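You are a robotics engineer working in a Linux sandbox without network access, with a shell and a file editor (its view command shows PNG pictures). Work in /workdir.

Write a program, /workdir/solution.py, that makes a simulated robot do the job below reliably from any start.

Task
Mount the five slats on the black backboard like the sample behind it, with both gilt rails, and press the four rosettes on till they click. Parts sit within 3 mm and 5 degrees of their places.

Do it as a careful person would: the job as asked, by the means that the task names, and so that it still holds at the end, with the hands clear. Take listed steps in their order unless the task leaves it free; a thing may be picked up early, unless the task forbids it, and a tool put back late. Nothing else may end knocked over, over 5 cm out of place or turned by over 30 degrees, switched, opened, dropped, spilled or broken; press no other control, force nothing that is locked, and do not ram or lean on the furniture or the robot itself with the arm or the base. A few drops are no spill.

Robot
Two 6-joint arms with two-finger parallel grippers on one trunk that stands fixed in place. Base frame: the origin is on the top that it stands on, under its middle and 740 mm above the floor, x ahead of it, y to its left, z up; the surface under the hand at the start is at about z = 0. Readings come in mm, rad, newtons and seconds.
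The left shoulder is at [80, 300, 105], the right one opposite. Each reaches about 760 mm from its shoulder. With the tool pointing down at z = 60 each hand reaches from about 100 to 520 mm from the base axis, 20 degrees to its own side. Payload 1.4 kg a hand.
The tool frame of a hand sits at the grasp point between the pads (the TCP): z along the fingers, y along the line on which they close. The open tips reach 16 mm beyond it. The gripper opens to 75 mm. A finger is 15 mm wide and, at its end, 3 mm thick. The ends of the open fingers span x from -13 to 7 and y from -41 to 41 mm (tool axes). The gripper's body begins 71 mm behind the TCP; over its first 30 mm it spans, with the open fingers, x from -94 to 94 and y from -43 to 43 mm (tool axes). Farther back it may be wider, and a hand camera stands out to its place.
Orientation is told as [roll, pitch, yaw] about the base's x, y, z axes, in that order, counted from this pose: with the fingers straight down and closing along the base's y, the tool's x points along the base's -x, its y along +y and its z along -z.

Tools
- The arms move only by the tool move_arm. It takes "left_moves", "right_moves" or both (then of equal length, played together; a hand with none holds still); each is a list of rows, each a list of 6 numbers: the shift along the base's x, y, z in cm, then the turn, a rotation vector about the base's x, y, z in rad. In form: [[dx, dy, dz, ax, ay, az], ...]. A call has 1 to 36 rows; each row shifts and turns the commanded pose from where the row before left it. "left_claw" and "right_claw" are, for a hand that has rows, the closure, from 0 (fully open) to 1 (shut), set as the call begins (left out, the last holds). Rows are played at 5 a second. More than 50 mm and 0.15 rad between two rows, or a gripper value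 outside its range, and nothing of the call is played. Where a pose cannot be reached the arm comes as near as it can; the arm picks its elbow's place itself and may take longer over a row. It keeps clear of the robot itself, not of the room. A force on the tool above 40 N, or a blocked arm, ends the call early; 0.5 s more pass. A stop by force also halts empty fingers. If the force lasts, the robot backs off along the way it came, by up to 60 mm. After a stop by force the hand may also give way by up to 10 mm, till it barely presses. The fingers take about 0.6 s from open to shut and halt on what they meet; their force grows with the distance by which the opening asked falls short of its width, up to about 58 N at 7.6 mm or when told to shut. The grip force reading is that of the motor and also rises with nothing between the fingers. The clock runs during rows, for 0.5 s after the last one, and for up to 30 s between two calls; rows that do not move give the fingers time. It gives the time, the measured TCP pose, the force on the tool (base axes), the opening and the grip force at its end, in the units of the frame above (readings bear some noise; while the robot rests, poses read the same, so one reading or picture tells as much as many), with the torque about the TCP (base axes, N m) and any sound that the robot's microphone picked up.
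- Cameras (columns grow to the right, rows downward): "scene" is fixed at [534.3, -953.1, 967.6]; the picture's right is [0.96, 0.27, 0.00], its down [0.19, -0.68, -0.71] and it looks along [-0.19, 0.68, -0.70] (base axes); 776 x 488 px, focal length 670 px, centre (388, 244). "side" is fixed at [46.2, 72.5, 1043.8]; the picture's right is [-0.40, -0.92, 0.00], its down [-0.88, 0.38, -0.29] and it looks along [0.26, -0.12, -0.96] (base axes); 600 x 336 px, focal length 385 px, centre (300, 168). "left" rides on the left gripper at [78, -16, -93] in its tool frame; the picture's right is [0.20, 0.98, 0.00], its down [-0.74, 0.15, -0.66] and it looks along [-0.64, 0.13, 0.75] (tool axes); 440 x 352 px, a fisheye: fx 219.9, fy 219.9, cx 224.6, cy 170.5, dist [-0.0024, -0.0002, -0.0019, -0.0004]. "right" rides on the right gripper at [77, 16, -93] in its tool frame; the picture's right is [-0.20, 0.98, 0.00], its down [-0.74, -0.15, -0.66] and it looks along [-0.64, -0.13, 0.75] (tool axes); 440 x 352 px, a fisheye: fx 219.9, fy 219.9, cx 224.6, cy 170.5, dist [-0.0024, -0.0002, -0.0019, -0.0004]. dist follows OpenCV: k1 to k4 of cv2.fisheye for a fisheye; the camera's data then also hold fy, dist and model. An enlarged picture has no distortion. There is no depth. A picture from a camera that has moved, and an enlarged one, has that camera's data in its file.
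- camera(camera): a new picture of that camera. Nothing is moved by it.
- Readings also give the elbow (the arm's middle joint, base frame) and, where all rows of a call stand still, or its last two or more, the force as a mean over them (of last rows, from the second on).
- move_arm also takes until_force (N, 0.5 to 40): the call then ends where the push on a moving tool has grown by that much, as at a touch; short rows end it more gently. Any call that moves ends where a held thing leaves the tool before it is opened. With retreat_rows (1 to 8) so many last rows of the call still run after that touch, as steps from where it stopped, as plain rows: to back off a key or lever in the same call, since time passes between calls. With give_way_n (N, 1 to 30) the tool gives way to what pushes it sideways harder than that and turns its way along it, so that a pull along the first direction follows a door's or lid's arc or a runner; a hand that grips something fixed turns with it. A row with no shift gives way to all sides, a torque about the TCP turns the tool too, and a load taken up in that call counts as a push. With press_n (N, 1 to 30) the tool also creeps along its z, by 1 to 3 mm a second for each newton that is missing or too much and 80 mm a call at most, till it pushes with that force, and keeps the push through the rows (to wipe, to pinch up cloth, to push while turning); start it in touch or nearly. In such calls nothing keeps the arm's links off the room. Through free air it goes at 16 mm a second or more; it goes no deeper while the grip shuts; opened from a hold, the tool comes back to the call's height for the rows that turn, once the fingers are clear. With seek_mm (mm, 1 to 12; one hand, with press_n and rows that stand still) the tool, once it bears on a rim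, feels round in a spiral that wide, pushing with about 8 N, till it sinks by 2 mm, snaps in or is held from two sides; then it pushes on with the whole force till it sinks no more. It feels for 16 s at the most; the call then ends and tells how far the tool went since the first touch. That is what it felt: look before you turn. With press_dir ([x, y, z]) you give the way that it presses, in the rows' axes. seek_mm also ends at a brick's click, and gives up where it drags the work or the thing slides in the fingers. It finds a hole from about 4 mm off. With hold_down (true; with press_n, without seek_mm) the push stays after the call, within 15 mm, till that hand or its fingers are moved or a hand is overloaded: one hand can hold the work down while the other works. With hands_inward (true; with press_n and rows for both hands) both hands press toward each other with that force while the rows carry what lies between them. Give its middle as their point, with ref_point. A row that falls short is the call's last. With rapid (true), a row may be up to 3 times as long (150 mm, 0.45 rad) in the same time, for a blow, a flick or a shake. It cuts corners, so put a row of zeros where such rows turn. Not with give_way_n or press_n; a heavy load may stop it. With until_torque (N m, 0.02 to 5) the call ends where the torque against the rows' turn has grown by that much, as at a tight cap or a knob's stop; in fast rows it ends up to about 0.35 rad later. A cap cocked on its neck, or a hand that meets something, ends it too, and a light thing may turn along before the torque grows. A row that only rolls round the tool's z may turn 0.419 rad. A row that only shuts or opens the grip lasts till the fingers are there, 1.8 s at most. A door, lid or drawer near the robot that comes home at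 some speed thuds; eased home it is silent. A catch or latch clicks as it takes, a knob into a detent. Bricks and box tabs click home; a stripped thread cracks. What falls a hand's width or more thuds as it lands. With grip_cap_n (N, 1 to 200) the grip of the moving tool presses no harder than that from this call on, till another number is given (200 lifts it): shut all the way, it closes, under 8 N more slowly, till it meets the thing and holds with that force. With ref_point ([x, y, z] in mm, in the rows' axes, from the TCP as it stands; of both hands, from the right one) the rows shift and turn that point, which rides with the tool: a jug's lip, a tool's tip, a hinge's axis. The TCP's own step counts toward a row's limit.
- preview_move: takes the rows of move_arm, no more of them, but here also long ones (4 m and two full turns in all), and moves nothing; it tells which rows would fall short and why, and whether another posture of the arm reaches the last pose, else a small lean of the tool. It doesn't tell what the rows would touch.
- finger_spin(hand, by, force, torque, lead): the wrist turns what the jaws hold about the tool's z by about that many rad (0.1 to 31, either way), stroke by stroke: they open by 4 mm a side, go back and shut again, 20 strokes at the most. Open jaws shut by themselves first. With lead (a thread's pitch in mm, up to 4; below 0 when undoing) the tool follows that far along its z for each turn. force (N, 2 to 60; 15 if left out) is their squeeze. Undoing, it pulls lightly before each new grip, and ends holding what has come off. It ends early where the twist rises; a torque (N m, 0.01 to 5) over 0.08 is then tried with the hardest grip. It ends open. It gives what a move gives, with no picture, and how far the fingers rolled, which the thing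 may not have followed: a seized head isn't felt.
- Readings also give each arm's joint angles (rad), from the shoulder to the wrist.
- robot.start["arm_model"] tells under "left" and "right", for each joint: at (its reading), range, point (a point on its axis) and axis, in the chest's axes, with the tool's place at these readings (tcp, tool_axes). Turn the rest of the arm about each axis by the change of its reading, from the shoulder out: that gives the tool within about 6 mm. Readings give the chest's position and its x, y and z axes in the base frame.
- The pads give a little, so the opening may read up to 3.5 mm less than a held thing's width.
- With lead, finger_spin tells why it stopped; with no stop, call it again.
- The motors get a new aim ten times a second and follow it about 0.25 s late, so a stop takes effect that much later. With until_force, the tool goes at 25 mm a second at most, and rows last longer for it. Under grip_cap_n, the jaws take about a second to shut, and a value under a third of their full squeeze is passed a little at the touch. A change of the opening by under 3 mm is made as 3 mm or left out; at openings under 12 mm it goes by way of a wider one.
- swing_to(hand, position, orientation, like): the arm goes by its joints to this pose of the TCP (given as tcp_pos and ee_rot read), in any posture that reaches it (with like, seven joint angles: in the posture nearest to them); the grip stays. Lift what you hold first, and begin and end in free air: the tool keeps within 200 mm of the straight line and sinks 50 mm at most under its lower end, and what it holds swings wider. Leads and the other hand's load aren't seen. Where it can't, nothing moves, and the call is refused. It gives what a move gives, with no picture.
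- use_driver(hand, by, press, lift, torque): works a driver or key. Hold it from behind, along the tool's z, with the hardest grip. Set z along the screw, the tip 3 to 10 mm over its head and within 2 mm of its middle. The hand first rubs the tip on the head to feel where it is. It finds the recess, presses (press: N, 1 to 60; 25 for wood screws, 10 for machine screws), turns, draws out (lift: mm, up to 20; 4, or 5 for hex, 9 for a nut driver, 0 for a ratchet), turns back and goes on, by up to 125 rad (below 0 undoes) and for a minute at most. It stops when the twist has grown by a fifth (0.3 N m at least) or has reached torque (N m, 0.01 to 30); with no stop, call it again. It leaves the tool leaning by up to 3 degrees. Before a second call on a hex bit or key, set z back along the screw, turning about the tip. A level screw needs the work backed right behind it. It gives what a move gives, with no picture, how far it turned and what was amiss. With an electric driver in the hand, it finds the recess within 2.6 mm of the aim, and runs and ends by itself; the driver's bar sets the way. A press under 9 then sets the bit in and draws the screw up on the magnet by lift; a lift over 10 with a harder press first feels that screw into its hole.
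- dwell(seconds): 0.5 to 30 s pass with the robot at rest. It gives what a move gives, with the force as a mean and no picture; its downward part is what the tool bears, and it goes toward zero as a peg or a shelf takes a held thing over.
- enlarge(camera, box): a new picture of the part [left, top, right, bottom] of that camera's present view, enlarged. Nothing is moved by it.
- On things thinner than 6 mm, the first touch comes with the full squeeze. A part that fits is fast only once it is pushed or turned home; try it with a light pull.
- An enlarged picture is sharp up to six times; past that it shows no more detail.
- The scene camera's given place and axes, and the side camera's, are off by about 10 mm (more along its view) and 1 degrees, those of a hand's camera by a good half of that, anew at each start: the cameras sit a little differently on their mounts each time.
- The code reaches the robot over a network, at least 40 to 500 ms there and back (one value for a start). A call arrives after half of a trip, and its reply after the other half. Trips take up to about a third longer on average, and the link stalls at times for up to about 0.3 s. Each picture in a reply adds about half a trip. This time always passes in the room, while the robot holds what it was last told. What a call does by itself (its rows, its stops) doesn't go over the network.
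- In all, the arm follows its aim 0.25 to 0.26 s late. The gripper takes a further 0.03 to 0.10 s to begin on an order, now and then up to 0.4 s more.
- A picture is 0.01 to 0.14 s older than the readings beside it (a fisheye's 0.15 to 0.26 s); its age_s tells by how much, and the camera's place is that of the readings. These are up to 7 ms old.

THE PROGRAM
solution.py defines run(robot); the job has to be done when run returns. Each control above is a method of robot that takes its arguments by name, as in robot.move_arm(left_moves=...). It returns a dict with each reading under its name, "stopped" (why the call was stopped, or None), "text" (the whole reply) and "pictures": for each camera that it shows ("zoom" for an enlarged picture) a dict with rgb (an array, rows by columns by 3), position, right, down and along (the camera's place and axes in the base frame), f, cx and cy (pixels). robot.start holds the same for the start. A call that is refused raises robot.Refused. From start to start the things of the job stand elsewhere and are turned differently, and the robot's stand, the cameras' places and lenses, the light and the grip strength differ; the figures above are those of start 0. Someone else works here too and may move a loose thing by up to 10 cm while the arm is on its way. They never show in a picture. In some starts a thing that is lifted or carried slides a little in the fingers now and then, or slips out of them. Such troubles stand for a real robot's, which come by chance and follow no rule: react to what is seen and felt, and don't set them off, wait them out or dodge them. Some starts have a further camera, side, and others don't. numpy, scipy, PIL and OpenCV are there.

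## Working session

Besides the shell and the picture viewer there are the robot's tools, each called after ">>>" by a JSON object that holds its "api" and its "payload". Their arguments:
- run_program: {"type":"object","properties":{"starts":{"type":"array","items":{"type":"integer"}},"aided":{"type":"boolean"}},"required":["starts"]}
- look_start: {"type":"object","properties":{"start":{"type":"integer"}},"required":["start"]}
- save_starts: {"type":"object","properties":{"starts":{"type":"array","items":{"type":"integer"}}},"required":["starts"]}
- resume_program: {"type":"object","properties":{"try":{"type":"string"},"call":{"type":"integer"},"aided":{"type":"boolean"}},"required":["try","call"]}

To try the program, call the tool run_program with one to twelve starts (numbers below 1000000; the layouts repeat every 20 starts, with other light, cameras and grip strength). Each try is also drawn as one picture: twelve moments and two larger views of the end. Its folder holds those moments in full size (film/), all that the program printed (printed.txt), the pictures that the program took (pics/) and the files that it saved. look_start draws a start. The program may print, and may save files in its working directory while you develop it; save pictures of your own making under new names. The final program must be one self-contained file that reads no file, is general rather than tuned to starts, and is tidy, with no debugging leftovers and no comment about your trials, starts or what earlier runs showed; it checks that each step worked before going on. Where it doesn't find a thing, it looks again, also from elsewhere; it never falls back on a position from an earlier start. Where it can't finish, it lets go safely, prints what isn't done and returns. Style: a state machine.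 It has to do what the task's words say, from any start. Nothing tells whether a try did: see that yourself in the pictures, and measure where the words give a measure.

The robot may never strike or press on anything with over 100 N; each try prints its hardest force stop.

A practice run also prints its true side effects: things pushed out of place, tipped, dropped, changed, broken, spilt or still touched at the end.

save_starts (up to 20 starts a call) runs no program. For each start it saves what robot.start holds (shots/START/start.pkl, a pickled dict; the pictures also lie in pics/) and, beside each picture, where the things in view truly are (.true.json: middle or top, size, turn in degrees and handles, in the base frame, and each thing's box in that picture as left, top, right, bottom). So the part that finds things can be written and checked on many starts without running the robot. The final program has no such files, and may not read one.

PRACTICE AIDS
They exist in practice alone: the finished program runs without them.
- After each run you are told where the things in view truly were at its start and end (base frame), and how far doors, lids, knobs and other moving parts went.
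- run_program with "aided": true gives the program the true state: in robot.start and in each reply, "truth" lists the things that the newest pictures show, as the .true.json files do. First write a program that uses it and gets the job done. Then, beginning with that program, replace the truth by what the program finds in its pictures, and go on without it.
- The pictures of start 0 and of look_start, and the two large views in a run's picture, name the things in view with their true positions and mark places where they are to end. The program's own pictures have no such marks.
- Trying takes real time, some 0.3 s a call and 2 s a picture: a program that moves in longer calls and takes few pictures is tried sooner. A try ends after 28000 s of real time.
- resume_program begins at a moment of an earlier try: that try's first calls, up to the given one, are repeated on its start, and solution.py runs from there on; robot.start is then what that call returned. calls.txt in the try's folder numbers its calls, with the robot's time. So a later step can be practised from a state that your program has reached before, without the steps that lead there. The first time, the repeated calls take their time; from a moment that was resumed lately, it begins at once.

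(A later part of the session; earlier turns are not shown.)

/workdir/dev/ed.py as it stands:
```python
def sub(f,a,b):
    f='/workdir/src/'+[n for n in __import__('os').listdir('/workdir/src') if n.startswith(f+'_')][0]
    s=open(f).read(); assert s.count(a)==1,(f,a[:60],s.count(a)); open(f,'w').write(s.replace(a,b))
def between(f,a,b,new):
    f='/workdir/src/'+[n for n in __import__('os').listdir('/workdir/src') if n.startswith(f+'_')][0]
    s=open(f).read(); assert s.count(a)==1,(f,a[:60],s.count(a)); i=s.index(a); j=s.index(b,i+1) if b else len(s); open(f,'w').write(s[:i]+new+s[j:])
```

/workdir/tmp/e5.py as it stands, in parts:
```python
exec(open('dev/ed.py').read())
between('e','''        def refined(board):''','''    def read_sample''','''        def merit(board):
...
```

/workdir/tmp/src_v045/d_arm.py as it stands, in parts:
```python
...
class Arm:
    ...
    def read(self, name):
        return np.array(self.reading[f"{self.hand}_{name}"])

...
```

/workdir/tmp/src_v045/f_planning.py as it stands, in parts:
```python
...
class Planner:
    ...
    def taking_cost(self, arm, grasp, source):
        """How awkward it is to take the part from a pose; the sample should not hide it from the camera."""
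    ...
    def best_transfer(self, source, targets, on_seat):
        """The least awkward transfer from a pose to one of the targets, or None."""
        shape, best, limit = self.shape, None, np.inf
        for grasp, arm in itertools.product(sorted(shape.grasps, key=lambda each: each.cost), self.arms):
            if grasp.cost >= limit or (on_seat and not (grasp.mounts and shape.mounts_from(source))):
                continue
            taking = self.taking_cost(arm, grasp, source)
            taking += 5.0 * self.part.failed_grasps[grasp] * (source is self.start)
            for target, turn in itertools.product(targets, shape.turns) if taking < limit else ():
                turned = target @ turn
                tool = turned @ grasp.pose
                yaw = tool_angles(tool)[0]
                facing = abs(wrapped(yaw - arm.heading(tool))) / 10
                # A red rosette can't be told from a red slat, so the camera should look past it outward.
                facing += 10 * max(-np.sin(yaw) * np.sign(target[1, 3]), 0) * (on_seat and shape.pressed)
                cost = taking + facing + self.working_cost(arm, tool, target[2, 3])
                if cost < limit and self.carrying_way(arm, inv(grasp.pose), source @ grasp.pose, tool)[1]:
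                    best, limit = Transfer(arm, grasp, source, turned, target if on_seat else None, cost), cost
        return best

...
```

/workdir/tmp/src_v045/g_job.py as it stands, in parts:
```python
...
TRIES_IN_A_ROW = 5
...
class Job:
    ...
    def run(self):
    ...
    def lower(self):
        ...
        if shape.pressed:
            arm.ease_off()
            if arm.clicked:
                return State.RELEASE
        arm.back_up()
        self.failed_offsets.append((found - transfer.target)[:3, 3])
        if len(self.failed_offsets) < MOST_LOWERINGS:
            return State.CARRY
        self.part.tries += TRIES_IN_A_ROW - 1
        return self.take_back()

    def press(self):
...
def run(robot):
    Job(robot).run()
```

```bash
cd /workdir && cat src/c_models.py
```

```text
# ----------------------------------------------------------------------------
# Colours and shapes of the parts, the backboard, the sample and the hand
# ----------------------------------------------------------------------------

WARM = np.array([1.0, 0.0, -0.9])
RUDDY = np.array([1.0, -1.35, 0.0])
BRIGHT = np.array([0.4, 0.4, 0.2])
SUNLIT = np.array([0.8, 0.3, -0.4])
GILT = np.r_[0.15 * WARM, 1.0]
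WARM_GREY = np.array([1.06, 1.0, 0.96])

# Hue and its tolerance in degrees, and the saturation and brightness from which on a colour counts.
PAINTS = {"red": (5, 10, 0.48, 12), "orange": (22, 6, 0.55, 12), "gold": (36, 9, 0.47, 12),
          "green": (120, 35, 0.25, 12), "blue": (216, 20, 0.3, 12), "purple": (288, 40, 0.19, 12),
          "bare": (39, 8, 0.2, 60)}

BOARD_FACE = 20.0
THICKNESS = 12.0
HOLE_RADIUS = 3.65


def paint_share(colours, paint):
    """How well each of a two-dimensional array of colours matches a paint, from 0 to 1."""
    hue, saturation, value = np.moveaxis(cv2.cvtColor(colours.astype(np.float32), cv2.COLOR_RGB2HSV), -1, 0)
    middle, tolerance, palest, darkest = PAINTS[paint]
    off = ((hue - middle + 180) % 360 - 180) / tolerance
    return np.exp(-off ** 4) * np.clip((saturation - palest) / 0.08 + 0.5, 0, 1) * np.clip(value / darkest - 1, 0, 1)


@dataclass
class Patch:
    """A rounded rectangle of paint along a part's middle line."""

    paint: str
    start: float
    end: float
    width: float
    rounding: float = 0.0
    weight: float = 1.0

    def distance(self, points):
        corner = np.array([self.end - self.start, self.width]) / 2 - self.rounding
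        beyond = np.abs(points[..., :2] - [(self.start + self.end) / 2, 0]) - corner
        return norm(np.maximum(beyond, 0), axis=-1) + np.minimum(beyond.max(axis=-1), 0) - self.rounding


@dataclass(eq=False)
class Grasp:
    """The tool's pose in a part's frame, how awkward it is, and whether it will do for mounting the part."""

    pose: np.ndarray
    cost: float
    mounts: bool

    @staticmethod
    def at(place, yaw, lean, roll=0.0, cost=0.0, mounts=True):
        """A grasp with the middle of the pads' ends on the place; the angles are in degrees."""
        tool = tool_pose(place, *np.radians([yaw, lean, roll])) @ pose(-Gripper.pad)
        return Grasp(tool, cost + abs(lean) / 10 + abs(roll) / 4, mounts and abs(lean) <= 20)


class Gripper:
    """The hand's shape in the tool frame."""

    full_opening = 75.0
    narrow_opening = 13.0
    pad = np.array([-1.0, 0.0, 11.0])
    # A finger's sections: z, far x, near x and thickness.
    sections = [(16.0, -5.3, 4.5, 2.7), (10.0, -13.0, 4.5, 3.8), (-11.0, -31.5, 4.5, 7.6),
                (-30.0, -48.0, 4.5, 15.6), (-45.0, -73.0, 4.5, 22.0), (-60.0, -90.0, 8.0, 23.0)]
    body = Solid(grid([-94, 8], [-43, 43], [-90, -60]), grid([-94, -60], [-17, 17], [-110]))
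    roll_axis = np.array([-44.5, 0.0, 0.0])
    wrist = Solid(ring(32, -90) + roll_axis, ring(42, -270) + roll_axis)

    @classmethod
    def fingers(cls, opening, first=0, last=6):
        return [Solid(*(grid([far, near], side * (opening / 2 + np.array([0, thick])), [z])
                        for z, far, near, thick in cls.sections[first:last])) for side in (1, -1)]

    @classmethod
    def motor(cls, roll):
        """The wrist's motor, which does not roll with the hand."""
        return Solid(grid([-99, 30], [-30, 30], [-196, -138]) @ rotation(-roll * UP) + cls.roll_axis)

    @classmethod
    def outline(cls, opening):
        outlines = []
        for side in (1, -1):
            outer = [[near, side * (opening / 2 + thick), z] for z, _, near, thick in cls.sections[:5]]
            inner = [[far, side * (opening / 2 + max(-z, 0) / 16), z] for z, far, _, _ in cls.sections[:4]]
            corners = np.array((inner[::-1] + outer)[::-side])
            outlines += [line_outline(a, b, int(norm(b - a) / 2.5), -BRIGHT) for a, b in zip(corners, corners[1:])]
        return Outline.joined(outlines)


class Shape:
    """What the kinds of parts have in common."""

    height = THICKNESS
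    paint_height = 7.0
    least_support = 0.6
    doubt_in_fingers = (4, 2, 2.5, 0.04, 0.06, 0.05)
    # How far it sinks onto its pins, and whether it has to be pressed on.
    plunge = 9.0
    pressed = False
    # The spots that deserve an enlarged picture, and the turns that a measurement has to tell apart.
    details = []
    lookalikes = [np.eye(4)]
    # The turns with which it may be brought to a target.
    turns = [np.eye(4)]
    on_side = False
    face_down = False

    def ways_up(self):
        """This shape, and the one that the part has once it has tipped over."""
        return [self]

    def fits(self, opening):
        """Whether fingers that have shut to this opening may be holding the part."""
        return -3.8 < opening - self.width < 2.0

    def mounts_from(self, frame):
        return True


class Slat(Shape):
    """Frame: underneath, midway between the holes, x toward the gilt head."""

    layer = 1
    width = 40.0
    paint_height = THICKNESS
    foot = -72.5
    hem = 52.5
    holes = grid([-47.5, 47.5], [0], [0])
    yaws = np.radians(np.arange(0, 360, 6))
    # Lanes between the pins, and crosswise in front of the board, where a slat changes ends.
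    stops = ([flat_pose(0, y, BOARD_FACE) for y in (27, -27, 81, -81)]
             + [flat_pose(-128, y, 0, yaw) for y in (40, -40) for yaw in (np.pi / 2, -np.pi / 2)])
    lengths = {"red": 186.0, "blue": 197.0, "purple": 206.0, "green": 197.0, "orange": 186.0}
    channels = {"red": RUDDY, "blue": (-1.0, 0.0, 1.0), "purple": (1.0, -2.0, 1.0),
                "green": (-1.0, 1.5, -0.5), "orange": RUDDY}
    grasps = [Grasp.at([x, 0, 7.5], yaw, lean, cost=abs(x - 12) / 10, mounts=lean >= -10)
              for x, yaw, lean in grid([12, -10, 30, 45, 60, 80], [0, 180], [0, 10, 20, -10, -20])]

    def __init__(self, colour):
        self.colour, self.name = colour, f"{colour} slat"
        self.tip, half = self.foot + self.lengths[colour], self.width / 2
        neck = self.tip - half
        self.patches = [Patch(colour, self.foot, self.hem, self.width, weight=0.7),
                        Patch("gold", self.hem, self.tip, self.width, rounding=10.0, weight=0.3)]
        self.robe = Outline.joined([
            self.body(self.channels[colour]),
            line_outline([self.hem, 6, 0], [self.hem, half - 2, 0], 5, [0, -1, 0]),
            line_outline([self.hem, 2 - half, 0], [self.hem, -6, 0], 5, [0, -1, 0])])
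        self.head = Outline.joined([
            line_outline([self.hem + 3, -half, 0], [neck, -half, 0], 5, WARM, 0.3),
            line_outline([neck, half, 0], [self.hem + 3, half, 0], 5, WARM, 0.3),
            arc_outline([neck, 0, 0], half, -np.pi / 2, np.pi / 2, 14, WARM, 0.5)])
        plan = np.vstack([ring(half, 0) + [neck, 0, 0], grid([self.foot], [-half, half], [0])])
        self.solid = Solid(plan, plan + self.height * UP)

    def ways_up(self):
        return [self, FaceDownSlat(self.colour)]

    def mounts_from(self, frame):
        """One that is taken on edge from the other hand is laid down first, since there is no way back."""
        return tilt_of(frame) < 1.0

    def body(self, channel):
        """The outline of the sides up to the head, the foot and the holes."""
        half = self.width / 2
        return Outline.joined([
            line_outline([self.foot + 2, -half, 0], [self.hem - 2, -half, 0], 26, channel, 0.5),
            line_outline([self.hem - 2, half, 0], [self.foot + 2, half, 0], 26, channel, 0.5),
            line_outline([self.foot, half - 2, 0], [self.foot, 2 - half, 0], 10, channel, 0.7),
            arc_outline(self.holes[0], HOLE_RADIUS, 2 * np.pi, 0, 14, channel),
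            arc_outline(self.holes[1], HOLE_RADIUS, 1.8 * np.pi, 0.2 * np.pi, 12, channel)])

    def outline(self, eye):
        side_shows = (np.cross(self.head.tangents, UP) * (eye - self.head.points)).sum(axis=1) > 0
        return Outline.joined([self.robe, self.head.only(~side_shows)]).moved(pose(self.height * UP))


class FaceDownSlat(Slat):
    """A slat with its bare back up. One hand holds it out on edge, and the other takes it from the front."""

    face_down = True
    flip = pose(THICKNESS * UP, rotation([np.pi, 0, 0]))
    grasps = [Grasp.at([x, 0, 7.5], yaw, lean, cost=abs(x - 75) / 30, mounts=False)
              for x, yaw, lean in grid([75, 95, -50], [0, 180], [0, 10, 20, -10])]

    def __init__(self, colour):
        super().__init__(colour)
        self.patches = [Patch("bare", self.foot, self.tip, self.width, rounding=10.0)]
        self.robe = self.body(SUNLIT)
        self.lookalikes = [np.eye(4), flat_pose(self.foot + self.tip, 0, 0, np.pi)]
        middle = np.array([self.foot + self.tip, 0, self.height]) / 2
        self.turns = [flat_pose(0, 0, 0, yaw) @ pose(0, rotation([roll, 0, 0])) @ pose(-middle)
                      for yaw, roll in np.radians(grid([0, 180], [90, -90]))]

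    def ways_up(self):
        return [self, Slat(self.colour)]


class Rail(Shape):
    """Frame: underneath, midway between the holes, x along the rail."""

    name = "gilt rail"
    layer = 2
    length = 320.0
    width = 16.0
    # Only one end shows while it is held, which tells little of its height and slant.
    doubt_in_fingers = (4, 2, 0.3, 0.002, 0.002, 0.05)
    holes = grid([-148, 148], [0], [0])
    plunge = 21.0
    details = [ring(14, THICKNESS) + hole for hole in holes]
    turns = [flat_pose(0, 0, 0, yaw) for yaw in (0, np.pi)]
    stops = ([flat_pose(x, y, 0, np.pi / 2) for x, y in ((190, 120), (190, -120), (-120, 0))]
             + [flat_pose(x, y, 0) for x, y in grid([-10, 40], [250, -250])])
    yaws = np.radians(np.arange(0, 180, 3))
    patches = [Patch("gold", -length / 2, length / 2, width)]
    solid = Solid(grid([-length / 2, length / 2], [-width / 2, width / 2], [0, THICKNESS]))
    # The camera sees the nearer hole only from a grasp close to it.
    grasps = [Grasp.at([-end * x, 0, 8.0], 90 - 90 * end, lean, cost=abs(x - 80) / 10, mounts=60 < x < 100)
              for x, end, lean in grid([80, 68, 95, 40, 0, 120, 140], [1, -1], [0, 10, 20, 30])]

    def ways_up(self):
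        return [self, TippedRail()]

    def mounts_from(self, frame):
        """Its slant in the fingers is known well enough only if it was taken from the flat table."""
        return frame[2, 3] == 0.0

    def rim(self, hole):
        return arc_outline(hole + self.height * UP, HOLE_RADIUS, 2 * np.pi, 0, 14, SUNLIT, 0.3)

    def outline(self, eye):
        half, top = np.array([self.length, self.width, self.height]) / 2, self.height * UP
        faces = np.vstack([np.eye(3), -np.eye(3)])
        shows = faces @ (eye - top / 2) > np.tile(half, 2)
        outlines = [self.rim(hole) for hole in self.holes if not self.on_side]
        for front, back in itertools.product(faces[shows], faces[~shows]):
            middle, along = top / 2 + (front + back) * half, np.cross(front, back) * half
            if along[0] or norm(np.cross(unit(along), unit(eye - middle))) > 0.8:
                outlines.append(line_outline(middle - along, middle + along, 70 if along[0] else 6, GILT, 0.5))
        return Outline.joined(outlines)


class TippedRail(Rail):
    """A rail on its narrow side. It is taken by its upper half and stood on an edge, from which it falls flat."""

    on_side = True
    width, height = Rail.height, Rail.width
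    least_support = 0.8
    turns = [turn @ pose(11.0 * UP, rotation([roll, 0, 0])) @ pose(-Rail.width / 2 * UP)
             for turn, roll in itertools.product(Rail.turns, np.radians([52, -52]))]
    solid = Solid(grid([-Rail.length / 2, Rail.length / 2], [-width / 2, width / 2], [0, height]))
    grasps = [Grasp.at([-end * x, 0, 13.0], 90 - 90 * end, lean, cost=abs(x - 60) / 10, mounts=False)
              for x, end, lean in grid([60, 30, 90, 120], [1, -1], [0, 15, 30])]

    def ways_up(self):
        return [self, Rail()]


class Rosette(Shape):
    """Frame: underneath its middle, x toward one of its twelve ribs."""

    name = "rosette"
    layer = 3
    width = 24.0
    height = 16.5
    least_support = 0.5
    pressed = True
    details = [np.vstack([ring(13, 0), ring(13, 10)])]
    lookalikes = [flat_pose(0, 0, 0, yaw) for yaw in np.radians([0, 10, -10])]
    holes = np.zeros((1, 3))
    turns = [flat_pose(0, 0, 0, yaw) for yaw in np.radians(np.arange(0, 360, 15))]
    yaws = (0.0,)
    stops = [flat_pose(x, y, 0) for x, y in ((110, 235), (110, -235), (170, 260), (170, -260), (195, 0))]
    patches = [Patch("red", -11.5, 11.5, 23.0, rounding=11.5, weight=1.0)]
    profile = np.array([(12.9, 0.0), (12.9, 2.8), (12.9, 5.6), (12.9, 8.3), (11.2, 10.5), (7.8, 13.1),
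                        (5.2, 13.2), (3.4, 15.9), (1.0, height)])
    solid = Solid(ring(12.0, 0.0, 12), ring(12.0, 9.0, 12), ring(4.5, height, 12))
    # The steep and the rolled grasps get at a rosette that lies against the sample's stand.
    attitudes = np.vstack([grid([0, 10, 20, 30, 37, -10, -20], [0]), grid([44, 48], [0, 10, -10])])
    grasps = [Grasp.at(rotation(np.radians(yaw) * UP) @ [-lean / 18, 0, 8.3 + abs(lean) / 50], yaw, lean, roll)
              for yaw, (lean, roll) in itertools.product(range(0, 360, 15), attitudes)]

    def __init__(self):
        level = np.arange(0, len(self.profile) - 0.9, 0.125)
        radius, height = (np.interp(level, range(len(self.profile)), column) for column in self.profile.T)
        spokes = ring(1.0, 0.0, 240)
        ribbed = spokes * (0.91 + 0.09 * np.abs(np.arange(240) % 20 / 10 - 1) ** 1.4)[:, None]
        self.surface = (radius[:, None, None] * ribbed + height[:, None, None] * UP).reshape(-1, 3)

    def outline(self, eye, count=120):
        """The silhouette: the outermost surface point in each direction round the line of sight."""
        sight = unit(UP * self.height / 2 - eye)
        across = unit(np.cross(sight, UP) + 1e-9)
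        along = np.cross(across, sight)
        offsets = self.surface - eye
        flat = (offsets @ across + 1j * (offsets @ along)) / (offsets @ sight)
        sector = np.round(np.angle(flat) / (2 * np.pi) * count).astype(int) % count
        order = np.lexsort((np.abs(flat), sector))
        rim = order[np.r_[np.diff(sector[order]) > 0, True]]
        way = np.roll(flat[rim], -1) - np.roll(flat[rim], 1)
        return Outline.of(self.surface[rim], unit(np.outer(way.real, across) + np.outer(way.imag, along)), RUDDY, 0.5)


class Backboard:
    """The backboard with its pins and posts, in the world frame."""

    face = BOARD_FACE
    pin_height = 9.0
    post_height = 33.0
    rows = (-47.5, 47.5)
    columns = (108.0, 54.0, 0.0, -54.0, -108.0)
    pins = grid(rows, columns, [face])
    posts = grid(rows, [148.0, -148.0], [face])
    slab = Solid(grid([-82, 149], [-165, 165], [2, face]))
    brackets = [Solid(grid(xs, ys, [0, 18]))
                for xs, ys in itertools.product([(-97, -47), (114, 164)], [(130, 179.5), (-130, -179.5)])]
    pin = Solid(ring(3.0, 0.0, 4), ring(3.0, pin_height, 4))
    post = Solid(ring(3.0, 0.0, 4), ring(3.0, post_height, 4))
    collar = Solid(ring(9.0, 0.0), ring(9.0, THICKNESS))
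    studs = np.vstack([pins + UP * pin_height / 2, posts + UP * (THICKNESS + post_height) / 2])

    @classmethod
    def solids(cls):
        return ([(solid, np.eye(4)) for solid in [cls.slab] + cls.brackets]
                + [(cls.pin, pose(foot)) for foot in cls.pins]
                + [(solid, pose(foot)) for foot in cls.posts for solid in (cls.post, cls.collar)])

    @classmethod
    def outline(cls, eye):
        pin = [(2.9, 0.0), (2.9, cls.pin_height - 2.5), (1.8, cls.pin_height)]
        post = [(2.9, THICKNESS), (2.9, cls.post_height - 2.5), (1.8, cls.post_height)]
        return Outline.joined([turned_outline(foot, pin, eye, 14, WARM) for foot in cls.pins]
                              + [turned_outline(foot, post, eye, 10, WARM, 0.6) for foot in cls.posts])

    @classmethod
    def slat_seats(cls):
        return [flat_pose(0, y, cls.face) for y in cls.columns]

    @classmethod
    def rail_seats(cls):
        return [flat_pose(x, 0, cls.face + THICKNESS, np.pi / 2) for x in cls.rows]

    @classmethod
    def rosette_seats(cls):
        return [pose(foot + 2 * THICKNESS * UP) for foot in cls.posts]


class Sample:
    """The finished piece on its stand. Frame: on the table under the middle of the stand's front."""

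    # The sample's own backboard frame, and roughly where the stand is looked for.
    board = pose([69.5, 0.0, 116.0], rotation([0, -np.radians(65), 0])) @ pose(-Backboard.face * UP)
    behind_board = pose([243.0, 0.0, 0.0])
    stand = Solid(grid([0, 169], [-180, 180], [0, 30]))
    panel = Solid(apply(board, Backboard.slab.corners))
    slats = Solid(apply(board, grid([-73, 134], [-128, 128], [Backboard.face, Backboard.face + THICKNESS])))
    prop = Solid(grid([45, 155], [-125, 125], [30]), grid([155], [-125, 125], [240]))
    wall = Solid(grid([202, 230], [-600, 600], [0, 400]))
    solids = (stand, panel, slats, prop, wall)
```

```bash
cd /workdir && cat src/d_arm.py; cat tmp/plan.py; cat dev/odd.sh; cat dev/sum.sh
```

```text
# ----------------------------------------------------------------------------
# The arms
# ----------------------------------------------------------------------------

STILL = np.zeros(6)


class Linkage:
    """An arm's joints as the robot describes them, in the robot's base frame."""

    # Rough masses of the links (kg), and the last joint that carries each.
    masses = ((1.4, 1), (1.0, 2), (0.8, 3), (0.9, 5))
    # Nearer to full stretch, the joints' friction reads as a large force on the tool.
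    elbow, straightest_elbow = 2, 0.62

    def __init__(self, start, hand):
        model = start["arm_model"][hand]
        chest = pose(start["chest position"], np.array(start["chest axes"]).T)
        self.moving = [index for index, (low, high) in enumerate(model["range"]) if high > low]
        self.rest = np.array(model["at"])[self.moving]
        self.limits = np.array(model["range"])[self.moving].T
        self.limits[0, self.elbow] = self.straightest_elbow
        self.points = apply(chest, model["point"])[self.moving]
        self.axes = unit(np.array(model["axis"])[self.moving] @ chest[:3, :3].T)
        self.rest_tool = chest @ pose(model["tcp"], Rotation.from_matrix(np.array(model["tool_axes"]).T).as_matrix())

    def chain(self, angles):
        """The tool's pose, and each joint's point and axis."""
        frame, points, axes = np.eye(4), [], []
        for point, axis, turn in zip(self.points, self.axes, angles - self.rest):
            points.append(apply(frame, point))
            axes.append(frame[:3, :3] @ axis)
            turned = rotation(axis * turn)
            frame = frame @ pose(point - turned @ point, turned)
        return frame @ self.rest_tool, np.array(points), np.array(axes)

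    def tool(self, angles):
        return self.chain(angles)[0]

    def load(self, angles):
        """The torque of the arm's own weight on each joint, in N m."""
        tool, points, axes = self.chain(angles)
        middles = [points[1:3].mean(axis=0), points[2:4].mean(axis=0), points[4], 0.6 * points[5] + 0.4 * tool[:3, 3]]
        torques, sideways = np.zeros(len(angles)), np.c_[axes[:, 1], -axes[:, 0]]
        for middle, (mass, last) in zip(middles, self.masses):
            torques[:last + 1] += 9.8e-3 * mass * ((middle - points)[:, :2] * sideways).sum(axis=1)[:last + 1]
        return torques

    def heading(self, place):
        """The direction from the shoulder to a place."""
        return np.arctan2(*(place - self.points[0])[1::-1])

    def solve(self, goal, margin):
        """Joint angles for a tool pose that keep a margin to their limits, and by how much they miss it."""
        angles, low, high = self.rest.copy(), self.limits[0] + margin, self.limits[1] - margin
        angles[0] += self.axes[0, 2] * (self.heading(goal[:3, 3]) - self.heading(self.rest_tool[:3, 3]))
        for _ in range(25):
            tool, points, axes = self.chain(angles)
            miss = np.r_[goal[:3, 3] - tool[:3, 3], 200 * rotation_vector(goal[:3, :3] @ tool[:3, :3].T)]
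            jacobian = np.c_[np.cross(axes, tool[:3, 3] - points), 200 * axes].T
            jacobian *= np.where(miss @ jacobian > 0, angles < high, angles > low)
            step = np.linalg.solve(jacobian.T @ jacobian + 50 * np.eye(len(angles)), miss @ jacobian)
            step *= min(1.0, 0.6 / (np.abs(step).max() + 1e-9))
            previous, angles = angles, np.clip(angles + step, low, high)
            if np.abs(angles - previous).max() < 1e-4:
                break
        return angles, norm(miss)


class Arm:
    """One arm with its gripper and camera, steered in the world frame."""

    # Doubt in the joints' zeros, their give under load, the base's pose and the hand's mounting.
    doubts = np.array([[0.04] * 6, [0.01] * 6, [30, 30, 3, 0.006, 0.006, 0.05], [1.5, 1.5, 1.5, 0.008, 0.008, 0.008]])
    # A fading shake frees the joints from their friction and centres their play.
    shake = np.array([3.5, -2.8, 2.2, -1.7, 1.3, -0.9, 0.5, 0.0])
    foot = Solid(ring(42, 0, 12), ring(42, 62, 12))
    shoulder = Solid(ring(63, 62, 12), ring(60, 165, 12))
    trunk = Solid(grid([-80, 20], [-50, 50], [0, 500]))

    def __init__(self, robot, hand):
        self.robot, self.hand = robot, hand
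        self.side = 1 if hand == "left" else -1
        self.linkage = Linkage(robot.start, hand)
        self.reading = robot.start
        self.base = np.eye(4)
        self.errors = np.zeros(self.doubts.shape)
        self.sightings = []
        self.pictures = [Picture(robot.start["pictures"][hand])]
        roll, pitch, yaw = self.read("ee_rot")
        self.told_eye = inv(tool_pose(self.read("tcp_pos"), yaw, -pitch, roll)) @ self.pictures[0].told_pose
        self.eye = self.told_eye
        self.gains = np.ones(3)
        self.lens = Solid(apply(self.eye, grid([-11, 11], [-11, 11], [1, -21])), grid([-15], [-8, 8], [-112, -135]))
        self.held = None
        self.grip = None
        self.way_down = []
        self.clicked = False

    def read(self, name):
        return np.array(self.reading[f"{self.hand}_{name}"])

    @property
    def angles(self):
        return self.read("joint angles")[self.linkage.moving]

    @property
    def opening(self):
        return float(self.read("width"))

    @property
    def empty(self):
        """Whether the fingers have shut on nothing."""
        return self.opening < 4.0

    @property
    def tool(self):
        return self.tool_at(self.angles, self.errors)

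    def tool_at(self, angles, errors):
        zeros, give, base, mounting = errors
        bent = angles + zeros + give * self.linkage.load(angles)
        return nudged(nudged(self.base, base) @ self.linkage.tool(bent), mounting)

    def solve(self, goal, margin=0.03):
        """The joint readings at which the tool truly stands at the goal, and by how much they miss it."""
        zeros, give, base, mounting = self.errors
        bent, miss = self.linkage.solve(inv(nudged(self.base, base)) @ goal @ inv(nudged(np.eye(4), mounting)), margin)
        angles = bent - zeros
        for _ in range(2):
            angles = bent - zeros - give * self.linkage.load(angles)
        return angles, miss

    def robot_solids(self):
        """The foot and shoulder of this arm and the trunk, which the hands have to keep clear of."""
        foot = pose(self.linkage.points[0] * [1, 1, 0])
        base = nudged(self.base, self.errors[2])
        return [(self.foot, base @ foot), (self.shoulder, base @ foot), (self.trunk, base)]

    def heading(self, frame):
        """The world direction from the shoulder to a pose."""
        return np.arctan2(*(frame[:3, 3] - apply(self.base, self.linkage.points[0]))[1::-1])

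    def find_fingers(self):
        """Measures how the camera sits on the hand, from the open fingers in the pictures so far."""
        picture = self.pictures[0].with_colours(np.mean([each.smooth for each in self.pictures], axis=0))
        outline, told = Gripper.outline(Gripper.full_opening), inv(self.told_eye)
        shifts = grid(*[np.arange(-15, 15.1, 1.5)] * 3)
        pixels = picture.project(apply(told, outline.points + shifts[:, None]))
        across = 1.5 * edge_normals(picture, outline.moved(told))
        contrast = np.tanh((picture.colours(pixels + across) - picture.colours(pixels - across)) @ BRIGHT / 8)
        guess = told @ pose(shifts[contrast.mean(axis=1).argmax()])
        fit = fit_outline([picture], lambda _: outline, guess, [6, 6, 6, 0.008, 0.008, 0.008], (2, 1.5, 1, 0.7), told)
        self.eye = inv(fit.pose)

    def calibrate(self, camera):
        """Fits the arm's errors to the camera poses measured on the backboard, with this one added."""
        self.sightings.append((self.angles, camera))
        self.find_fingers()

        def misses(scaled):
            errors = scaled.reshape(self.doubts.shape) * self.doubts
            twists = [twist_between(self.tool_at(angles, errors) @ self.eye, seen) / np.repeat([0.5, 0.003], 3)
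                      for angles, seen in self.sightings]
            return np.concatenate(twists + [scaled])

        solution = least_squares(misses, (self.errors / self.doubts).ravel(), loss="soft_l1", f_scale=2.0, max_nfev=8)
        self.errors = solution.x.reshape(self.doubts.shape) * self.doubts

    def between(self, start, end, stride):
        """Poses on the straight way from start to end that turn the wrist the way it can.
        They lie closer at both ends, so that the soft arm isn't set swinging."""
        first, last = (np.r_[frame[:3, 3], tool_angles(frame)] for frame in (start, end))
        for values, frame in ((first, start), (last, end)):
            values[3] = self.heading(frame) + wrapped(values[3] - self.heading(frame))
        count = int(1.4 * max(norm((last - first)[:3]) / stride, norm((last - first)[3:]) / 0.1)) + 1
        shares = np.sin(np.arange(1, count + 1) / count * np.pi / 2) ** 2
        return [tool_pose(values[:3], *values[3:]) for values in first + np.outer(shares, last - first)]

    def play(self, rows, opening=None, **options):
        """Plays rows of base-frame steps (mm, rad), till their end or till a call is stopped."""
        if opening is not None:
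            options[f"{self.hand}_claw"] = float(np.clip(1 - opening / Gripper.full_opening, 0, 1))
        rows = np.array(rows, float) * [0.1, 0.1, 0.1, 1, 1, 1]
        for first in range(0, len(rows), 36):
            self.reading = self.robot.move_arm(**{f"{self.hand}_moves": rows[first:first + 36].tolist()}, **options)
            for sound in re.findall(r"snap|click|pop", " ".join(re.findall(r"heard:.*", self.reading["text"]))):
                self.clicked = sound != "pop"
            if self.reading["stopped"]:
                break

    def rows_to(self, goals, stride):
        here, told, rows = self.tool, self.linkage.tool(self.angles), []
        for goal in goals:
            for step in self.between(here, goal, stride):
                previous, told = told, self.linkage.tool(self.solve(step)[0])
                row = np.r_[told[:3, 3] - previous[:3, 3], rotation_vector(told @ inv(previous))]
                count = int(max(norm(row[:3]) / 45, norm(row[3:]) / 0.14)) + 1
                rows += [row / count] * count
            here = goal
        return rows

    def shaking(self):
        way = np.array([1.0, self.side, 0.8, 0.002, 0.002, 0.005 * self.side])
        return [STILL] + [row for step in np.diff(self.shake, prepend=0.0) for row in (step * way, STILL)]

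    def move(self, *goals, stride=30.0, settle=False, opening=None):
        """Moves the tool through the goals; gives whether it got near the last one."""
        self.way_down = []
        self.play(self.rows_to(goals, stride) + (self.shaking() if settle else []) + [STILL] * 2, opening)
        return not self.reading["stopped"] and norm((self.tool - goals[-1])[:3, 3]) < 20.0

    def descend(self, *goals, stride):
        """Moves the tool down through the goals; gives whether nothing held it up."""
        rows = self.rows_to(goals, stride)
        self.way_down += rows
        self.play(rows + self.shaking() + [STILL] * 2)
        short = self.tool[2, 3] - goals[-1][2, 3]
        return short < (4.5 if self.read("ft_force")[2] > 4.0 else 8.0)

    def back_up(self):
        """Takes the last descent back, and with it the push on whatever held the tool up."""
        rows, self.way_down = [-row for row in self.way_down[::-1]], []
        self.play(rows + [STILL] * 2)

    def feel_in(self, force):
        """Lowers the tool, feels round for the hole if it lands on a rim, and pushes with the force."""
        self.play([STILL] * 5, press_n=force, press_dir=[0, 0, -1], seek_mm=4)

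    def ease_off(self):
        """Takes a push off in short steps, till the tool has lifted or what it holds has snapped on after all."""
        height = self.tool[2, 3]
        for _ in range(6):
            if not self.clicked and self.tool[2, 3] < height + 3.0:
                self.play([np.r_[3.0 * UP, 0, 0, 0]] * 2 + [STILL] * 2)

    def press_home(self):
        """Presses down, harder and harder, till a click is heard."""
        for force in (20, 30):
            if not self.clicked:
                self.feel_in(force)
        if not self.clicked:
            self.play([np.r_[-1.5 * UP, 0, 0, 0]] * 36, until_force=36)

    def set_opening(self, opening):
        self.play([STILL] * 3, opening)

    def photograph(self):
        return Picture(self.robot.camera(camera=self.hand)["pictures"][self.hand], self.gains)

    def enlarge(self, box):
        reply = self.robot.enlarge(camera=self.hand, box=[int(edge) for edge in box])
        return Picture(reply["pictures"]["zoom"], self.gains)

    def balance_white(self):
        """Takes the camera's colour cast out, by the backboard and the gripper in the picture's middle."""
        middle = self.photograph().smooth[110:335, 130:320].reshape(-1, 3) + 1
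        self.gains *= WARM_GREY / np.median(middle / middle[:, 1:2], axis=0)
exec(open('dev/off.py').read())
import json
def layout(s):
    T={}
    for f in glob.glob(f'shots/{s}/pics/*.true.json'):
        for t in json.load(open(f))['things']: T[(t['name'],tuple(t['centre']))]=t
    return list(T.values())
def make(s,stand=243):
    st=pickle.load(open(f'shots/{s}/start.pkl','rb'));job=Job(types.SimpleNamespace(start=st));T=layout(s)
    g=lambda n:[t['centre'] for t in T if n in t['name']]
    y=(g('blue slat')[0][1]+g('purple slat')[0][1])/2
    b=([t for t in T if 'backboard' in t['name']]+[dict(centre=[279 if min(c[0] for c in g('rail'))<460 else 329,min([-62,-12,37,88],key=lambda v:abs(v-y-4))],yaw=-90)])[0]
    W=flat_pose(*b['centre'][:2],0,np.radians(b['yaw']+90))@pose([-33.5,0,0])
    for a in job.arms: a.base=inv(W)
    job.scene.sample=pose([stand,0,0])
    rng=np.random.default_rng(s);order=list(rng.permutation(list(Slat.lengths)))
    def fr(t,dx=0): return inv(W)@flat_pose(*t['centre'][:2],0,np.radians(t['yaw']+90))@pose([dx,0,0])
    slats=[]
    for c,seat in zip(order,Backboard.slat_seats()):
        t=[t for t in T if c+' slat' in t['name']][0];slats.append(Part(Slat(c),[seat],fr(t,72.5-Slat.lengths[c]/2)))
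    job.scene.parts=sorted(slats,key=lambda p:-abs(p.seats[0][1,3]))+[Part(Rail(),Backboard.rail_seats(),fr(t)@flat_pose(0,0,0,np.pi/2)) for t in T if 'rail' in t['name']]+[Part(Rosette(),Backboard.rosette_seats(),pose(fr(t)[:3,3])) for t in T if 'rosette' in t['name']]
    return job,b,[t['name'] for t in T]
if __name__=='__main__':
  for s in map(int,sys.argv[1:]):
    job,b,names=make(s);out=[];t0=time.time()
    for p in job.scene.parts:
        for k in range(4):
            t=Planner(job.arms,job.scene,p).next_transfer()
            if t is None: out.append(f'{p.shape.name[:4]} NONE at {P(p.pose)[:2].round()}');p.pose=None;break
            a=np.degrees(tool_angles(p.pose@t.grasp.pose))
            out.append(f'{p.shape.name[:4]}{"" if t.seat is not None else "~"} {t.arm.hand[0]}{t.cost:.0f}'+(f'[{p.pose[0,3]:.0f},{p.pose[1,3]:.0f} y{a[0]:.0f} l{a[1]:.0f} r{a[2]:.0f}]' if t.cost>8 else ''))
            p.pose=t.target
            if t.seat is not None: p.seat=t.seat;break
    print(s,b['centre'][:2],b['yaw'],'; '.join(out),f'{time.time()-t0:.0f}s',flush=True)
#!/bin/bash
# usage: odd.sh RUNPREFIX : the non-routine transfers of each try
for d in /workdir/runs/$1_start*; do r=$(basename $d | sed 's/_start/_/'); echo "== $r $(cat $d/printed.txt 2>/dev/null | head -3 | tr '\n' ' ') snaps $(/workdir/dev/sum.sh $r | grep -c '<snap> Re!')"
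/workdir/dev/sum.sh $r | tail -n +2 | grep -vE ': Ap G C Al[.r]{1,6} Lo(\.|<snap>)? Rer?!?$|INSPECT[.?]*$|FINISH end' | sed -E 's/( f[0-9]+){5,}/ f../g' | cut -c1-${W:-230}; done
#!/bin/bash
# usage: sum.sh RUN : one line per transfer
f=$(ls -d /workdir/runs/${1/_/_start}* | head -1)/trace.txt
python - $f <<'P'
import sys,re
out=[];cur=''
for l in open(sys.argv[1]):
    m=re.match(r'\[(\d+) (\d+)s\] (.*)',l.rstrip())
    if not m: out.append(l.rstrip()); continue
    i,t,s=m.groups(); s=re.sub(r'\s+',' ',s.replace('array','')).strip()
    w=s.split(' ')[0]
    if w=='CHOOSE':
        out.append(cur);cur=f'{i}'
    elif w=='plan':
        n=re.findall(r'-?\d+\.?\d*',s)
        name=s.split(' ')[1]
        cur+=f' {name} NONE' if 'None' in s else f" {name} {'L' if 'left' in s else 'R'}({float(n[0]):.0f},{float(n[1]):.0f} y{float(n[3]):.0f} l{float(n[4]):.0f})->({float(n[6]):.0f},{float(n[7]):.0f} y{float(n[12]):.0f}){'' if 'True' in s else '~'} c{n[-1]}:"
    elif w.isupper(): cur+=' '+{'APPROACH':'Ap','GRASP':'G','CARRY':'C','ALIGN':'Al','LOWER':'Lo','PRESS':'Pr','RELEASE':'Re'}.get(w,w)
    elif w=='note': cur+='!' if 'SEATED' in s else ''
    elif w=='find': cur+=' f'+s.split('=')[-1]
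    elif w=='measure' and 'None' in s: cur+='?'
    elif w=='register' and 'False' in s: cur+='r'
    elif w=='board' and 'False' in s: cur+=' B?'
    elif w=='sample': cur+=' '+s[7:].replace("'",'')
    elif w=='misses': cur+='.'
    elif w=='mv':
        h=re.findall(r'heard: ([a-z, ]+)',s)
        if h: cur+='<'+h[0].strip()+'>'
        if re.search('stopped|reach|short',s) and 'sank' not in s: cur+='{'+s[s.rfind(']')+1:][:90]+'}' if 'first touch' not in s else '{'+s[s.find('first touch')+12:][:110]+'}'
    elif w=='Traceback': out.append(s)
out.append(cur+f' end {t}s');print('\n'.join(o for o in out if o))
P
```

```bash
cd /workdir && ls runs | sed 's/_start.*//' | sort -u | tr '\n' ' '; echo; cat > tmp/rstat.py <<'E'
import subprocess,glob,re,collections,os
S=collections.defaultdict(list)
for d in sorted(glob.glob('runs/0[2-4]*_start*')):
    if not os.path.exists(d+'/trace.txt'): continue
    r=os.path.basename(d).replace('_start','_')
    if int(r[:3])<26: continue
    out=subprocess.run(['dev/sum.sh',r],capture_output=True,text=True).stdout
    for l in out.splitlines():
        m=re.match(r'(\d+) rosette ([LR])\((-?\d+),(-?\d+) y(-?\d+) l(-?\d+)\)->\((-?\d+),(-?\d+) y(-?\d+)\)(~?) c([\d.]+):(.*)',l)
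        if not m or m.group(10): continue
        n=m.group(12).count('Lo')
        if not n: continue
        side=1 if m.group(2)=='L' else -1
        key=('own' if side*int(m.group(8))>0 else 'cross','near' if int(m.group(7))<0 else 'far')
        S[key].append((n,int(m.group(6)),r))
for k,v in S.items():
    print(k,len(v),collections.Counter(n for n,_,_ in v).most_common())
    print('   ',[(n,l,r) for n,l,r in v if n>2])
E
python tmp/rstat.py
```

```text
002 003 004 005 006 007 008 009 010 011 012 013 014 015 016 017 018 019 020 021 022 023 024 025 026 027 028 029 030 031 032 033 034 035 036 037 038 039 040 041 042 043 044 045 046 047 048 
('own', 'near') 58 [(1, 50), (2, 6), (7, 1), (4, 1)]
    [(7, -10, '028_861'), (4, 20, '030_1210')]
('own', 'far') 92 [(1, 79), (2, 8), (7, 3), (3, 2)]
    [(3, 0, '028_861'), (7, 0, '028_861'), (7, -3, '028_861'), (7, -8, '028_861'), (3, 20, '029_1126')]
('cross', 'near') 40 [(1, 30), (2, 4), (3, 3), (7, 2), (5, 1)]
    [(3, 20, '029_1105'), (3, 20, '035_1687'), (3, 20, '036_1803'), (7, 20, '045_2065'), (7, 20, '045_2065'), (5, 20, '045_2065')]
('cross', 'far') 5 [(1, 5)]
    []
```

```bash
cd /workdir && grep -n "failed_grasps" src/*.py; grep -n "class Part" -A22 src/e_seeing.py; cat dev/hooks.py | head -80; dev/sum.sh 045_2065 | tail -9 | cut -c1-260; ls runs/045_start2065 | tail -30
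```

```text
src/e_seeing.py:37:    failed_grasps: Counter = field(default_factory=Counter)
src/f_planning.py:140:            taking += 5.0 * self.part.failed_grasps[grasp] * (source is self.start)
src/g_job.py:248:            part.failed_grasps[grasp] += 1
src/g_job.py:261:            part.failed_grasps[grasp] += 1
src/g_job.py:314:        part.failed_grasps[grasp] += 1
src/g_job.py:373:        self.part.failed_grasps[self.transfer.grasp] += 1
28:class Part:
29-    """A part of the job: the seats it may take, where it was last seen, and the seat it is on."""
30-
31-    shape: object
32-    seats: list
33-    pose: np.ndarray = None
34-    seat: np.ndarray = None
35-    clicked: bool = False
36-    tries: int = 0
37-    failed_grasps: Counter = field(default_factory=Counter)
38-    false_places: list = field(default_factory=list)
39-
40-
41-class Scene:
42-    def __init__(self):
43-        self.parts = []
44-        self.other_wood = None
45-        self.sample = Sample.behind_board
46-        self.sample_parts = ([(Rail(), seat) for seat in Backboard.rail_seats()]
47-                             + [(Rosette(), seat) for seat in Backboard.rosette_seats()])
48-
49-    def sample_solids(self):
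50-        return ([(solid, self.sample) for solid in Sample.solids]


# ---- development hooks (not part of the final program) ----
import sys as _sys, pickle as _pk, os as _os, time as _time, traceback as _tb
np.set_printoptions(precision=2, suppress=True, linewidth=220)
_F = open('trace.txt', 'w'); _os.makedirs('ov', exist_ok=True)
class _Log:
    def __init__(s, robot):
        s.r = robot; s.start = robot.start; s.items = [('start', {}, robot.start)]; s.Refused = robot.Refused; s.t = 0
    def __getattr__(s, n):
        def f(**k):
            r = getattr(s.r, n)(**k); s.items.append((n, k, r)); s.t = r.get('time_s', s.t)
            if n == 'move_arm':
                odd = [l for l in r['text'].split('\n') if not any(l.startswith(p) for p in ('time_s', 'left_', 'right_', 'chest', 'head pan', 'left joints allow', 'right joints allow'))]
                h = 'left' if 'left_moves' in k else 'right'
                _say('   mv', h[0], len(k[h + '_moves']), {a: b for a, b in k.items() if 'moves' not in a}, r[h + '_tcp_pos'], 'w', r[h + '_width'], 'F', r.get(h + '_mean force'), r['stopped'] or '', ' | '.join(odd))
            return r
        return f
_R = [None]
def _say(*a):
    print(f'[{len(_R[0].items) - 1} {_R[0].t:.0f}s]', *a, file=_F); _F.flush()
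def _p(M): return None if M is None else np.r_[M[:3, 3], np.degrees(Rotation.from_matrix(M[:3, :3]).as_euler('xyz'))]
def _draw(p, o):
    sc = 2 if p.fisheye is not None else 1.6
    im = cv2.resize(np.clip(p.rgb * 1.2, 0, 255).astype('u1'), None, fx=sc, fy=sc, interpolation=cv2.INTER_CUBIC)
    for u in p.project(o.points):
        if np.abs(u).max() < 3000: cv2.circle(im, tuple(np.round(((u + .5) * sc - .5) * 8).astype(int)), 7, (0, 255, 255), -1, cv2.LINE_AA, 3)
    return im
_fo = fit_outline; _n = [0]; _sup = []
def fit_outline(pictures, outline_for, *a, **k):
    f = _fo(pictures, outline_for, *a, **k); o = outline_for(f.pose).moved(f.pose); _n[0] += 1
    if len(o.points): cv2.imwrite(f'ov/{len(_R[0].items) - 1:03d}_{_n[0]:03d}.jpg', np.hstack([_draw(p, o)[:704] for p in pictures])[..., ::-1])
    _sup.append(int(100 * f.support)); _say('      fit', _n[0], round(f.support, 2), f.count); return f
def _wrap(cls, name, after):
    g = getattr(cls, name)
    def f(self, *a, **k):
        pre = getattr(self, 'tool', None) if cls is View else None
        n = len(_sup); r = g(self, *a, **k); self._k = len(_sup) - n; after(self, r, pre, *a); return r
    setattr(cls, name, f)
_wrap(View, 'measure', lambda s, r, pre, part, guess, *a: _say('    measure', part.shape.name + ' ON SIDE' * part.shape.on_side + ' FACE DOWN' * part.shape.face_down, _p(r), 'd', None if r is None else _p(inv(guess) @ r), 'sup', _sup[len(_sup) - s._k:]))
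_wrap(View, 'register', lambda s, r, pre, *a: _say('    register', r, _sup[-1], s.tool[:3, 3] - pre[:3, 3], np.degrees(rotation_vector(s.tool @ inv(pre)))))
_wrap(View, 'find_backboard', lambda s, r, pre, *a: _say('    board', r, s.tool[:3, 3] - pre[:3, 3], np.degrees(rotation_vector(s.tool @ inv(pre)))))
_wrap(View, 'read_sample', lambda s, r, pre: _say('    sample', r, _p(s.scene.sample)))
_wrap(Arm, 'calibrate', lambda s, r, pre, *a: _say('    calib', np.std([twist_between(s.tool_at(q, s.errors) @ s.eye, c) * [1, 1, 1, 57, 57, 57] for q, c in s.sightings], axis=0), 'eye', s.eye[:3, 3] - s.told_eye[:3, 3], 'mount', s.errors[3, :3], 'base', _p(nudged(s.base, s.errors[2]))))
_wrap(TableMap, 'find', lambda s, r, pre, part, shape: (_say('    find', shape.name + ' FACE DOWN' * shape.face_down, _p(r[0]), f'likeness={100*r[1]:.0f}'), cv2.imwrite(f'ov/{len(_R[0].items) - 1:03d}_map.png', s.colours[::-1, ::-1, ::-1].astype('u1'))))
_wrap(Job, 'note_place', lambda s, r, pre, part, f: _say('    note', part.shape.name, 'SEATED' if part.seat is not None else 'loose'))
_wrap(Planner, 'next_transfer', lambda s, r, pre: _say('    plan', s.part.shape.name, 'ON SIDE' * s.part.shape.on_side, r and (r.arm.hand, 'pick', (s.part.pose @ r.grasp.pose)[:3, 3], np.degrees(tool_angles(s.part.pose @ r.grasp.pose)), 'to', _p(r.target), np.degrees(tool_angles(r.target @ r.grasp.pose)), r.seat is not None, round(float(r.cost), 1))))
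_hm = hole_misses
def hole_misses(*a):
    r = _hm(*a)
    if _sys._getframe(1).f_code.co_name in ('align', 'lower', 'still_home'): _say('    misses', (apply(a[1], a[0].holes) - apply(a[2], a[0].holes)).ravel())
    return r
for _s in State:
    if _s is not State.DONE:
        def _mk(name, g):
            def f(self):
                t = _time.process_time(); _say(name.upper(), self.part.shape.name if self.part else '')
                keep = [(a, a.robot) for a in self.arms]
                if name in _SAVE:
                    for a, _ in keep: a.robot = None
                    _pk.dump(_dump(self), open(f'job_{len(_R[0].items) - 1:03d}_{name}.pkl', 'wb'))
                    for a, r in keep: a.robot = r
                r = g(self)
                if _STOP(self, name, r): return State.DONE
                return r
            return f
        setattr(Job, _s.name.lower(), _mk(_s.name.lower(), getattr(Job, _s.name.lower())))
def _dump(job):
    return dict(arms=[{k: v for k, v in vars(a).items() if k in ('base', 'errors', 'eye', 'told_eye', 'sightings', 'gains')} for a in job.arms], sample=job.scene.sample, wood=job.scene.other_wood,
                parts=[(p.shape.name, p.seats, p.pose, p.seat) for p in job.scene.parts], start={k: v for k, v in _START[0].items() if k != 'pictures'})
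_SAVE = ('choose',); _START = [None]
def _STOP(job, name, nxt): return False
def run(robot):
    R = _R[0] = _Log(robot); _START[0] = robot.start
    try:
        if _RESUME:
            d = _pk.load(open(_RESUME, 'rb')); _START[0] = d['start']
            pics = _pk.load(open(_os.path.dirname(_RESUME) + '/start.pkl', 'rb'))
            R.start = pics; job = Job(R); job.parked = set()
            for a, v in zip(job.arms, d['arms']): vars(a).update(v); a.set_opening(a.opening); a.reading = R.items[-1][2]
309 rosette R(171,-259 y-60 l0)->(48,-148 y-15) c0.1: Ap G C Al.. Lo. C Al.. Lo<snap> Re!
345 rosette L(319,228 y-45 l44)->(110,235 y-15)~ c4.4: Ap G C Al.r. Lo Re
369 rosette L(108,234 y30 l-0)->(48,148 y0) c0.1: Ap G C Al... Lo<snap> Re!
393 rosette R(323,-222 y15 l44)->(170,-260 y-0)~ c6.9: Ap G C Alr.r. Lo Rer
421 rosette R(162,-261 y-15 l20)->(-48,148 y60) c2.0: Ap G C Al... Lo. C Al.... Lo. C Alr.... Lo. C Al... Lo. C Al.. Lo. C Al.. Lo. C Alr.r. Lo Rer
562 rosette R(164,-263 y0 l20)->(-48,148 y60) c2.0: Ap G C Al... Lo. C Al.. Lo. C Al.. Lo. C Al... Lo. C Al.... Lo. C Alr.. Lo. C Alr.r. Lo Rer
698 rosette R(163,-265 y15 l20)->(-48,148 y60) c2.0: Ap G C Al... Lo. C Al... Lo. C Al.. Lo. C Alr.... Lo. C Al...... Lo<snap> Re!
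811 INSPECT?.?.?..
819 FINISH end 1963s
film
film.png
job_074_choose.pkl
job_088_choose.pkl
job_108_choose.pkl
job_127_choose.pkl
job_144_choose.pkl
job_168_choose.pkl
job_187_choose.pkl
job_191_choose.pkl
job_229_choose.pkl
job_263_choose.pkl
job_266_choose.pkl
job_287_choose.pkl
job_309_choose.pkl
job_345_choose.pkl
job_369_choose.pkl
job_393_choose.pkl
job_421_choose.pkl
job_562_choose.pkl
job_698_choose.pkl
job_811_choose.pkl
job_819_choose.pkl
log.pkl
ov
pics
printed.txt
solution.py
start.pkl
trace.txt
```

```bash
cd /workdir && sed -i 's/failed_grasps/failures/g' src/*.py && python - <<'E'
exec(open('dev/ed.py').read())
sub('e','''    """A part of the job: the seats it may take, where it was last seen, and the seat it is on."""
''','''    """A part of the job: the seats it may take, where it was last seen, the seat it is on,
    and how often each grasp and each arm has failed with it."""
''')
sub('f','''            taking = self.taking_cost(arm, grasp, source)
''','''            taking = self.taking_cost(arm, grasp, source) + 25.0 * self.part.failures[arm] * on_seat
''')
sub('g','''        self.part.tries += TRIES_IN_A_ROW - 1
''','''        self.part.tries += TRIES_IN_A_ROW - 1
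        self.part.failures[arm] += 1
''')
E
sed -n 80,120p dev/hooks.py; cat dev/build.sh
```

```text
            for a, v in zip(job.arms, d['arms']): vars(a).update(v); a.set_opening(a.opening); a.reading = R.items[-1][2]
            job.scene.sample = d['sample']; job.scene.other_wood = d['wood']
            job.scene.parts = [Part(Slat(n.split()[0]) if 'slat' in n else Rail() if 'rail' in n else Rosette(), *rest) for n, *rest in d['parts']]
            for p in job.scene.parts: p.clicked = p.shape.pressed and p.seat is not None
            _pk.dump(pics, open('start.pkl', 'wb'))
            state = State.CHOOSE
            while state is not State.DONE: state = getattr(job, state.name.lower())()
        else:
            _pk.dump(dict(robot.start), open('start.pkl', 'wb')); Job(R).run()
    except Exception:
        _say(_tb.format_exc()); print(_tb.format_exc())
    finally:
        _pk.dump(R.items, open('log.pkl', 'wb'))
_RESUME = None
#!/bin/bash
# usage: build.sh [final | 'extra python']
cd /workdir
if [ "$1" = final ]; then cat src/[a-g]_*.py > solution.py; else cat src/[a-g]_*.py dev/hooks.py > solution.py; printf '%s\n' "$1" >> solution.py; fi
python -m py_compile solution.py && wc -l solution.py
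```

```bash
cd /workdir && dev/build.sh "_RESUME='/workdir/runs/045_start2065/job_421_choose.pkl'"
```

```text
2067 solution.py
```

>>> {"api": "resume_program", "payload": {"try": "045_start2065", "call": 421}}

```text
start 2065: the program ran to its end; ended at 1507 s after 187 calls; force stops 0; side effects: none; picture: runs/049_start2065/film.png
truly, at the start (base frame, mm): small red slat middle [260.0, -332.0, 6.0], turned -101.0 degrees; small blue slat middle [316.0, 217.0, 6.0], turned -91.0 degrees; small purple slat middle [340.0, -231.0, 6.0], turned -93.0 degrees; small green slat middle [311.0, 373.0, 6.0], turned -86.0 degrees; small orange slat middle [342.0, 295.0, 6.0], turned -93.0 degrees; gilt rail middle [494.0, 176.0, 6.0], turned -90.0 degrees; gilt rail middle [486.0, -223.0, 6.0], turned -96.0 degrees; red rosette middle [622.0, 206.0, 9.0], turned 112.0 degrees; red rosette middle [557.0, 274.0, 9.0], turned 112.0 degrees; red rosette middle [559.0, -223.0, 9.0], turned 119.0 degrees; red rosette middle [632.0, -232.0, 9.0], turned 161.0 degrees; medium butterfly key middle [369.0, -427.0, 11.0], turned -86.0 degrees; brass thumb nut middle [464.0, -428.0, 8.0], turned 90.0 degrees; large butterfly key middle [264.0, -427.0, 11.0], turned -95.0 degrees; brass thumb nut middle [464.0, -491.0, 8.0], turned 90.0 degrees; pale batten middle [314.0, -493.0, 9.0], turned -89.0 degrees
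truly, at the end (base frame, mm): small red slat middle [318.0, 97.0, 26.0], turned -90.0 degrees; small blue slat middle [323.0, 43.0, 26.0], turned -90.0 degrees; small purple slat middle [327.0, -11.0, 26.0], turned -90.0 degrees; small green slat middle [323.0, -65.0, 26.0], turned -90.0 degrees; small orange slat middle [317.0, -119.0, 26.0], turned -90.0 degrees; gilt rail middle [344.0, -12.0, 38.0], turned -90.0 degrees; gilt rail middle [249.0, -11.0, 38.0], turned -90.0 degrees; red rosette middle [345.0, 137.0, 53.0], turned 111.0 degrees; red rosette middle [249.0, -159.0, 53.0], turned 35.0 degrees; red rosette middle [344.0, -159.0, 53.0], turned 104.0 degrees; red rosette middle [250.0, 137.0, 53.0], turned -135.0 degrees; large butterfly key middle [264.0, -427.0, 11.0], turned -95.0 degrees; pale batten middle [314.0, -493.0, 9.0], turned -89.0 degrees; medium butterfly key middle [369.0, -427.0, 11.0], turned -86.0 degrees; brass thumb nut middle [464.0, -428.0, 8.0], turned 90.0 degrees; brass thumb nut middle [464.0, -491.0, 8.0], turned 90.0 degrees
```

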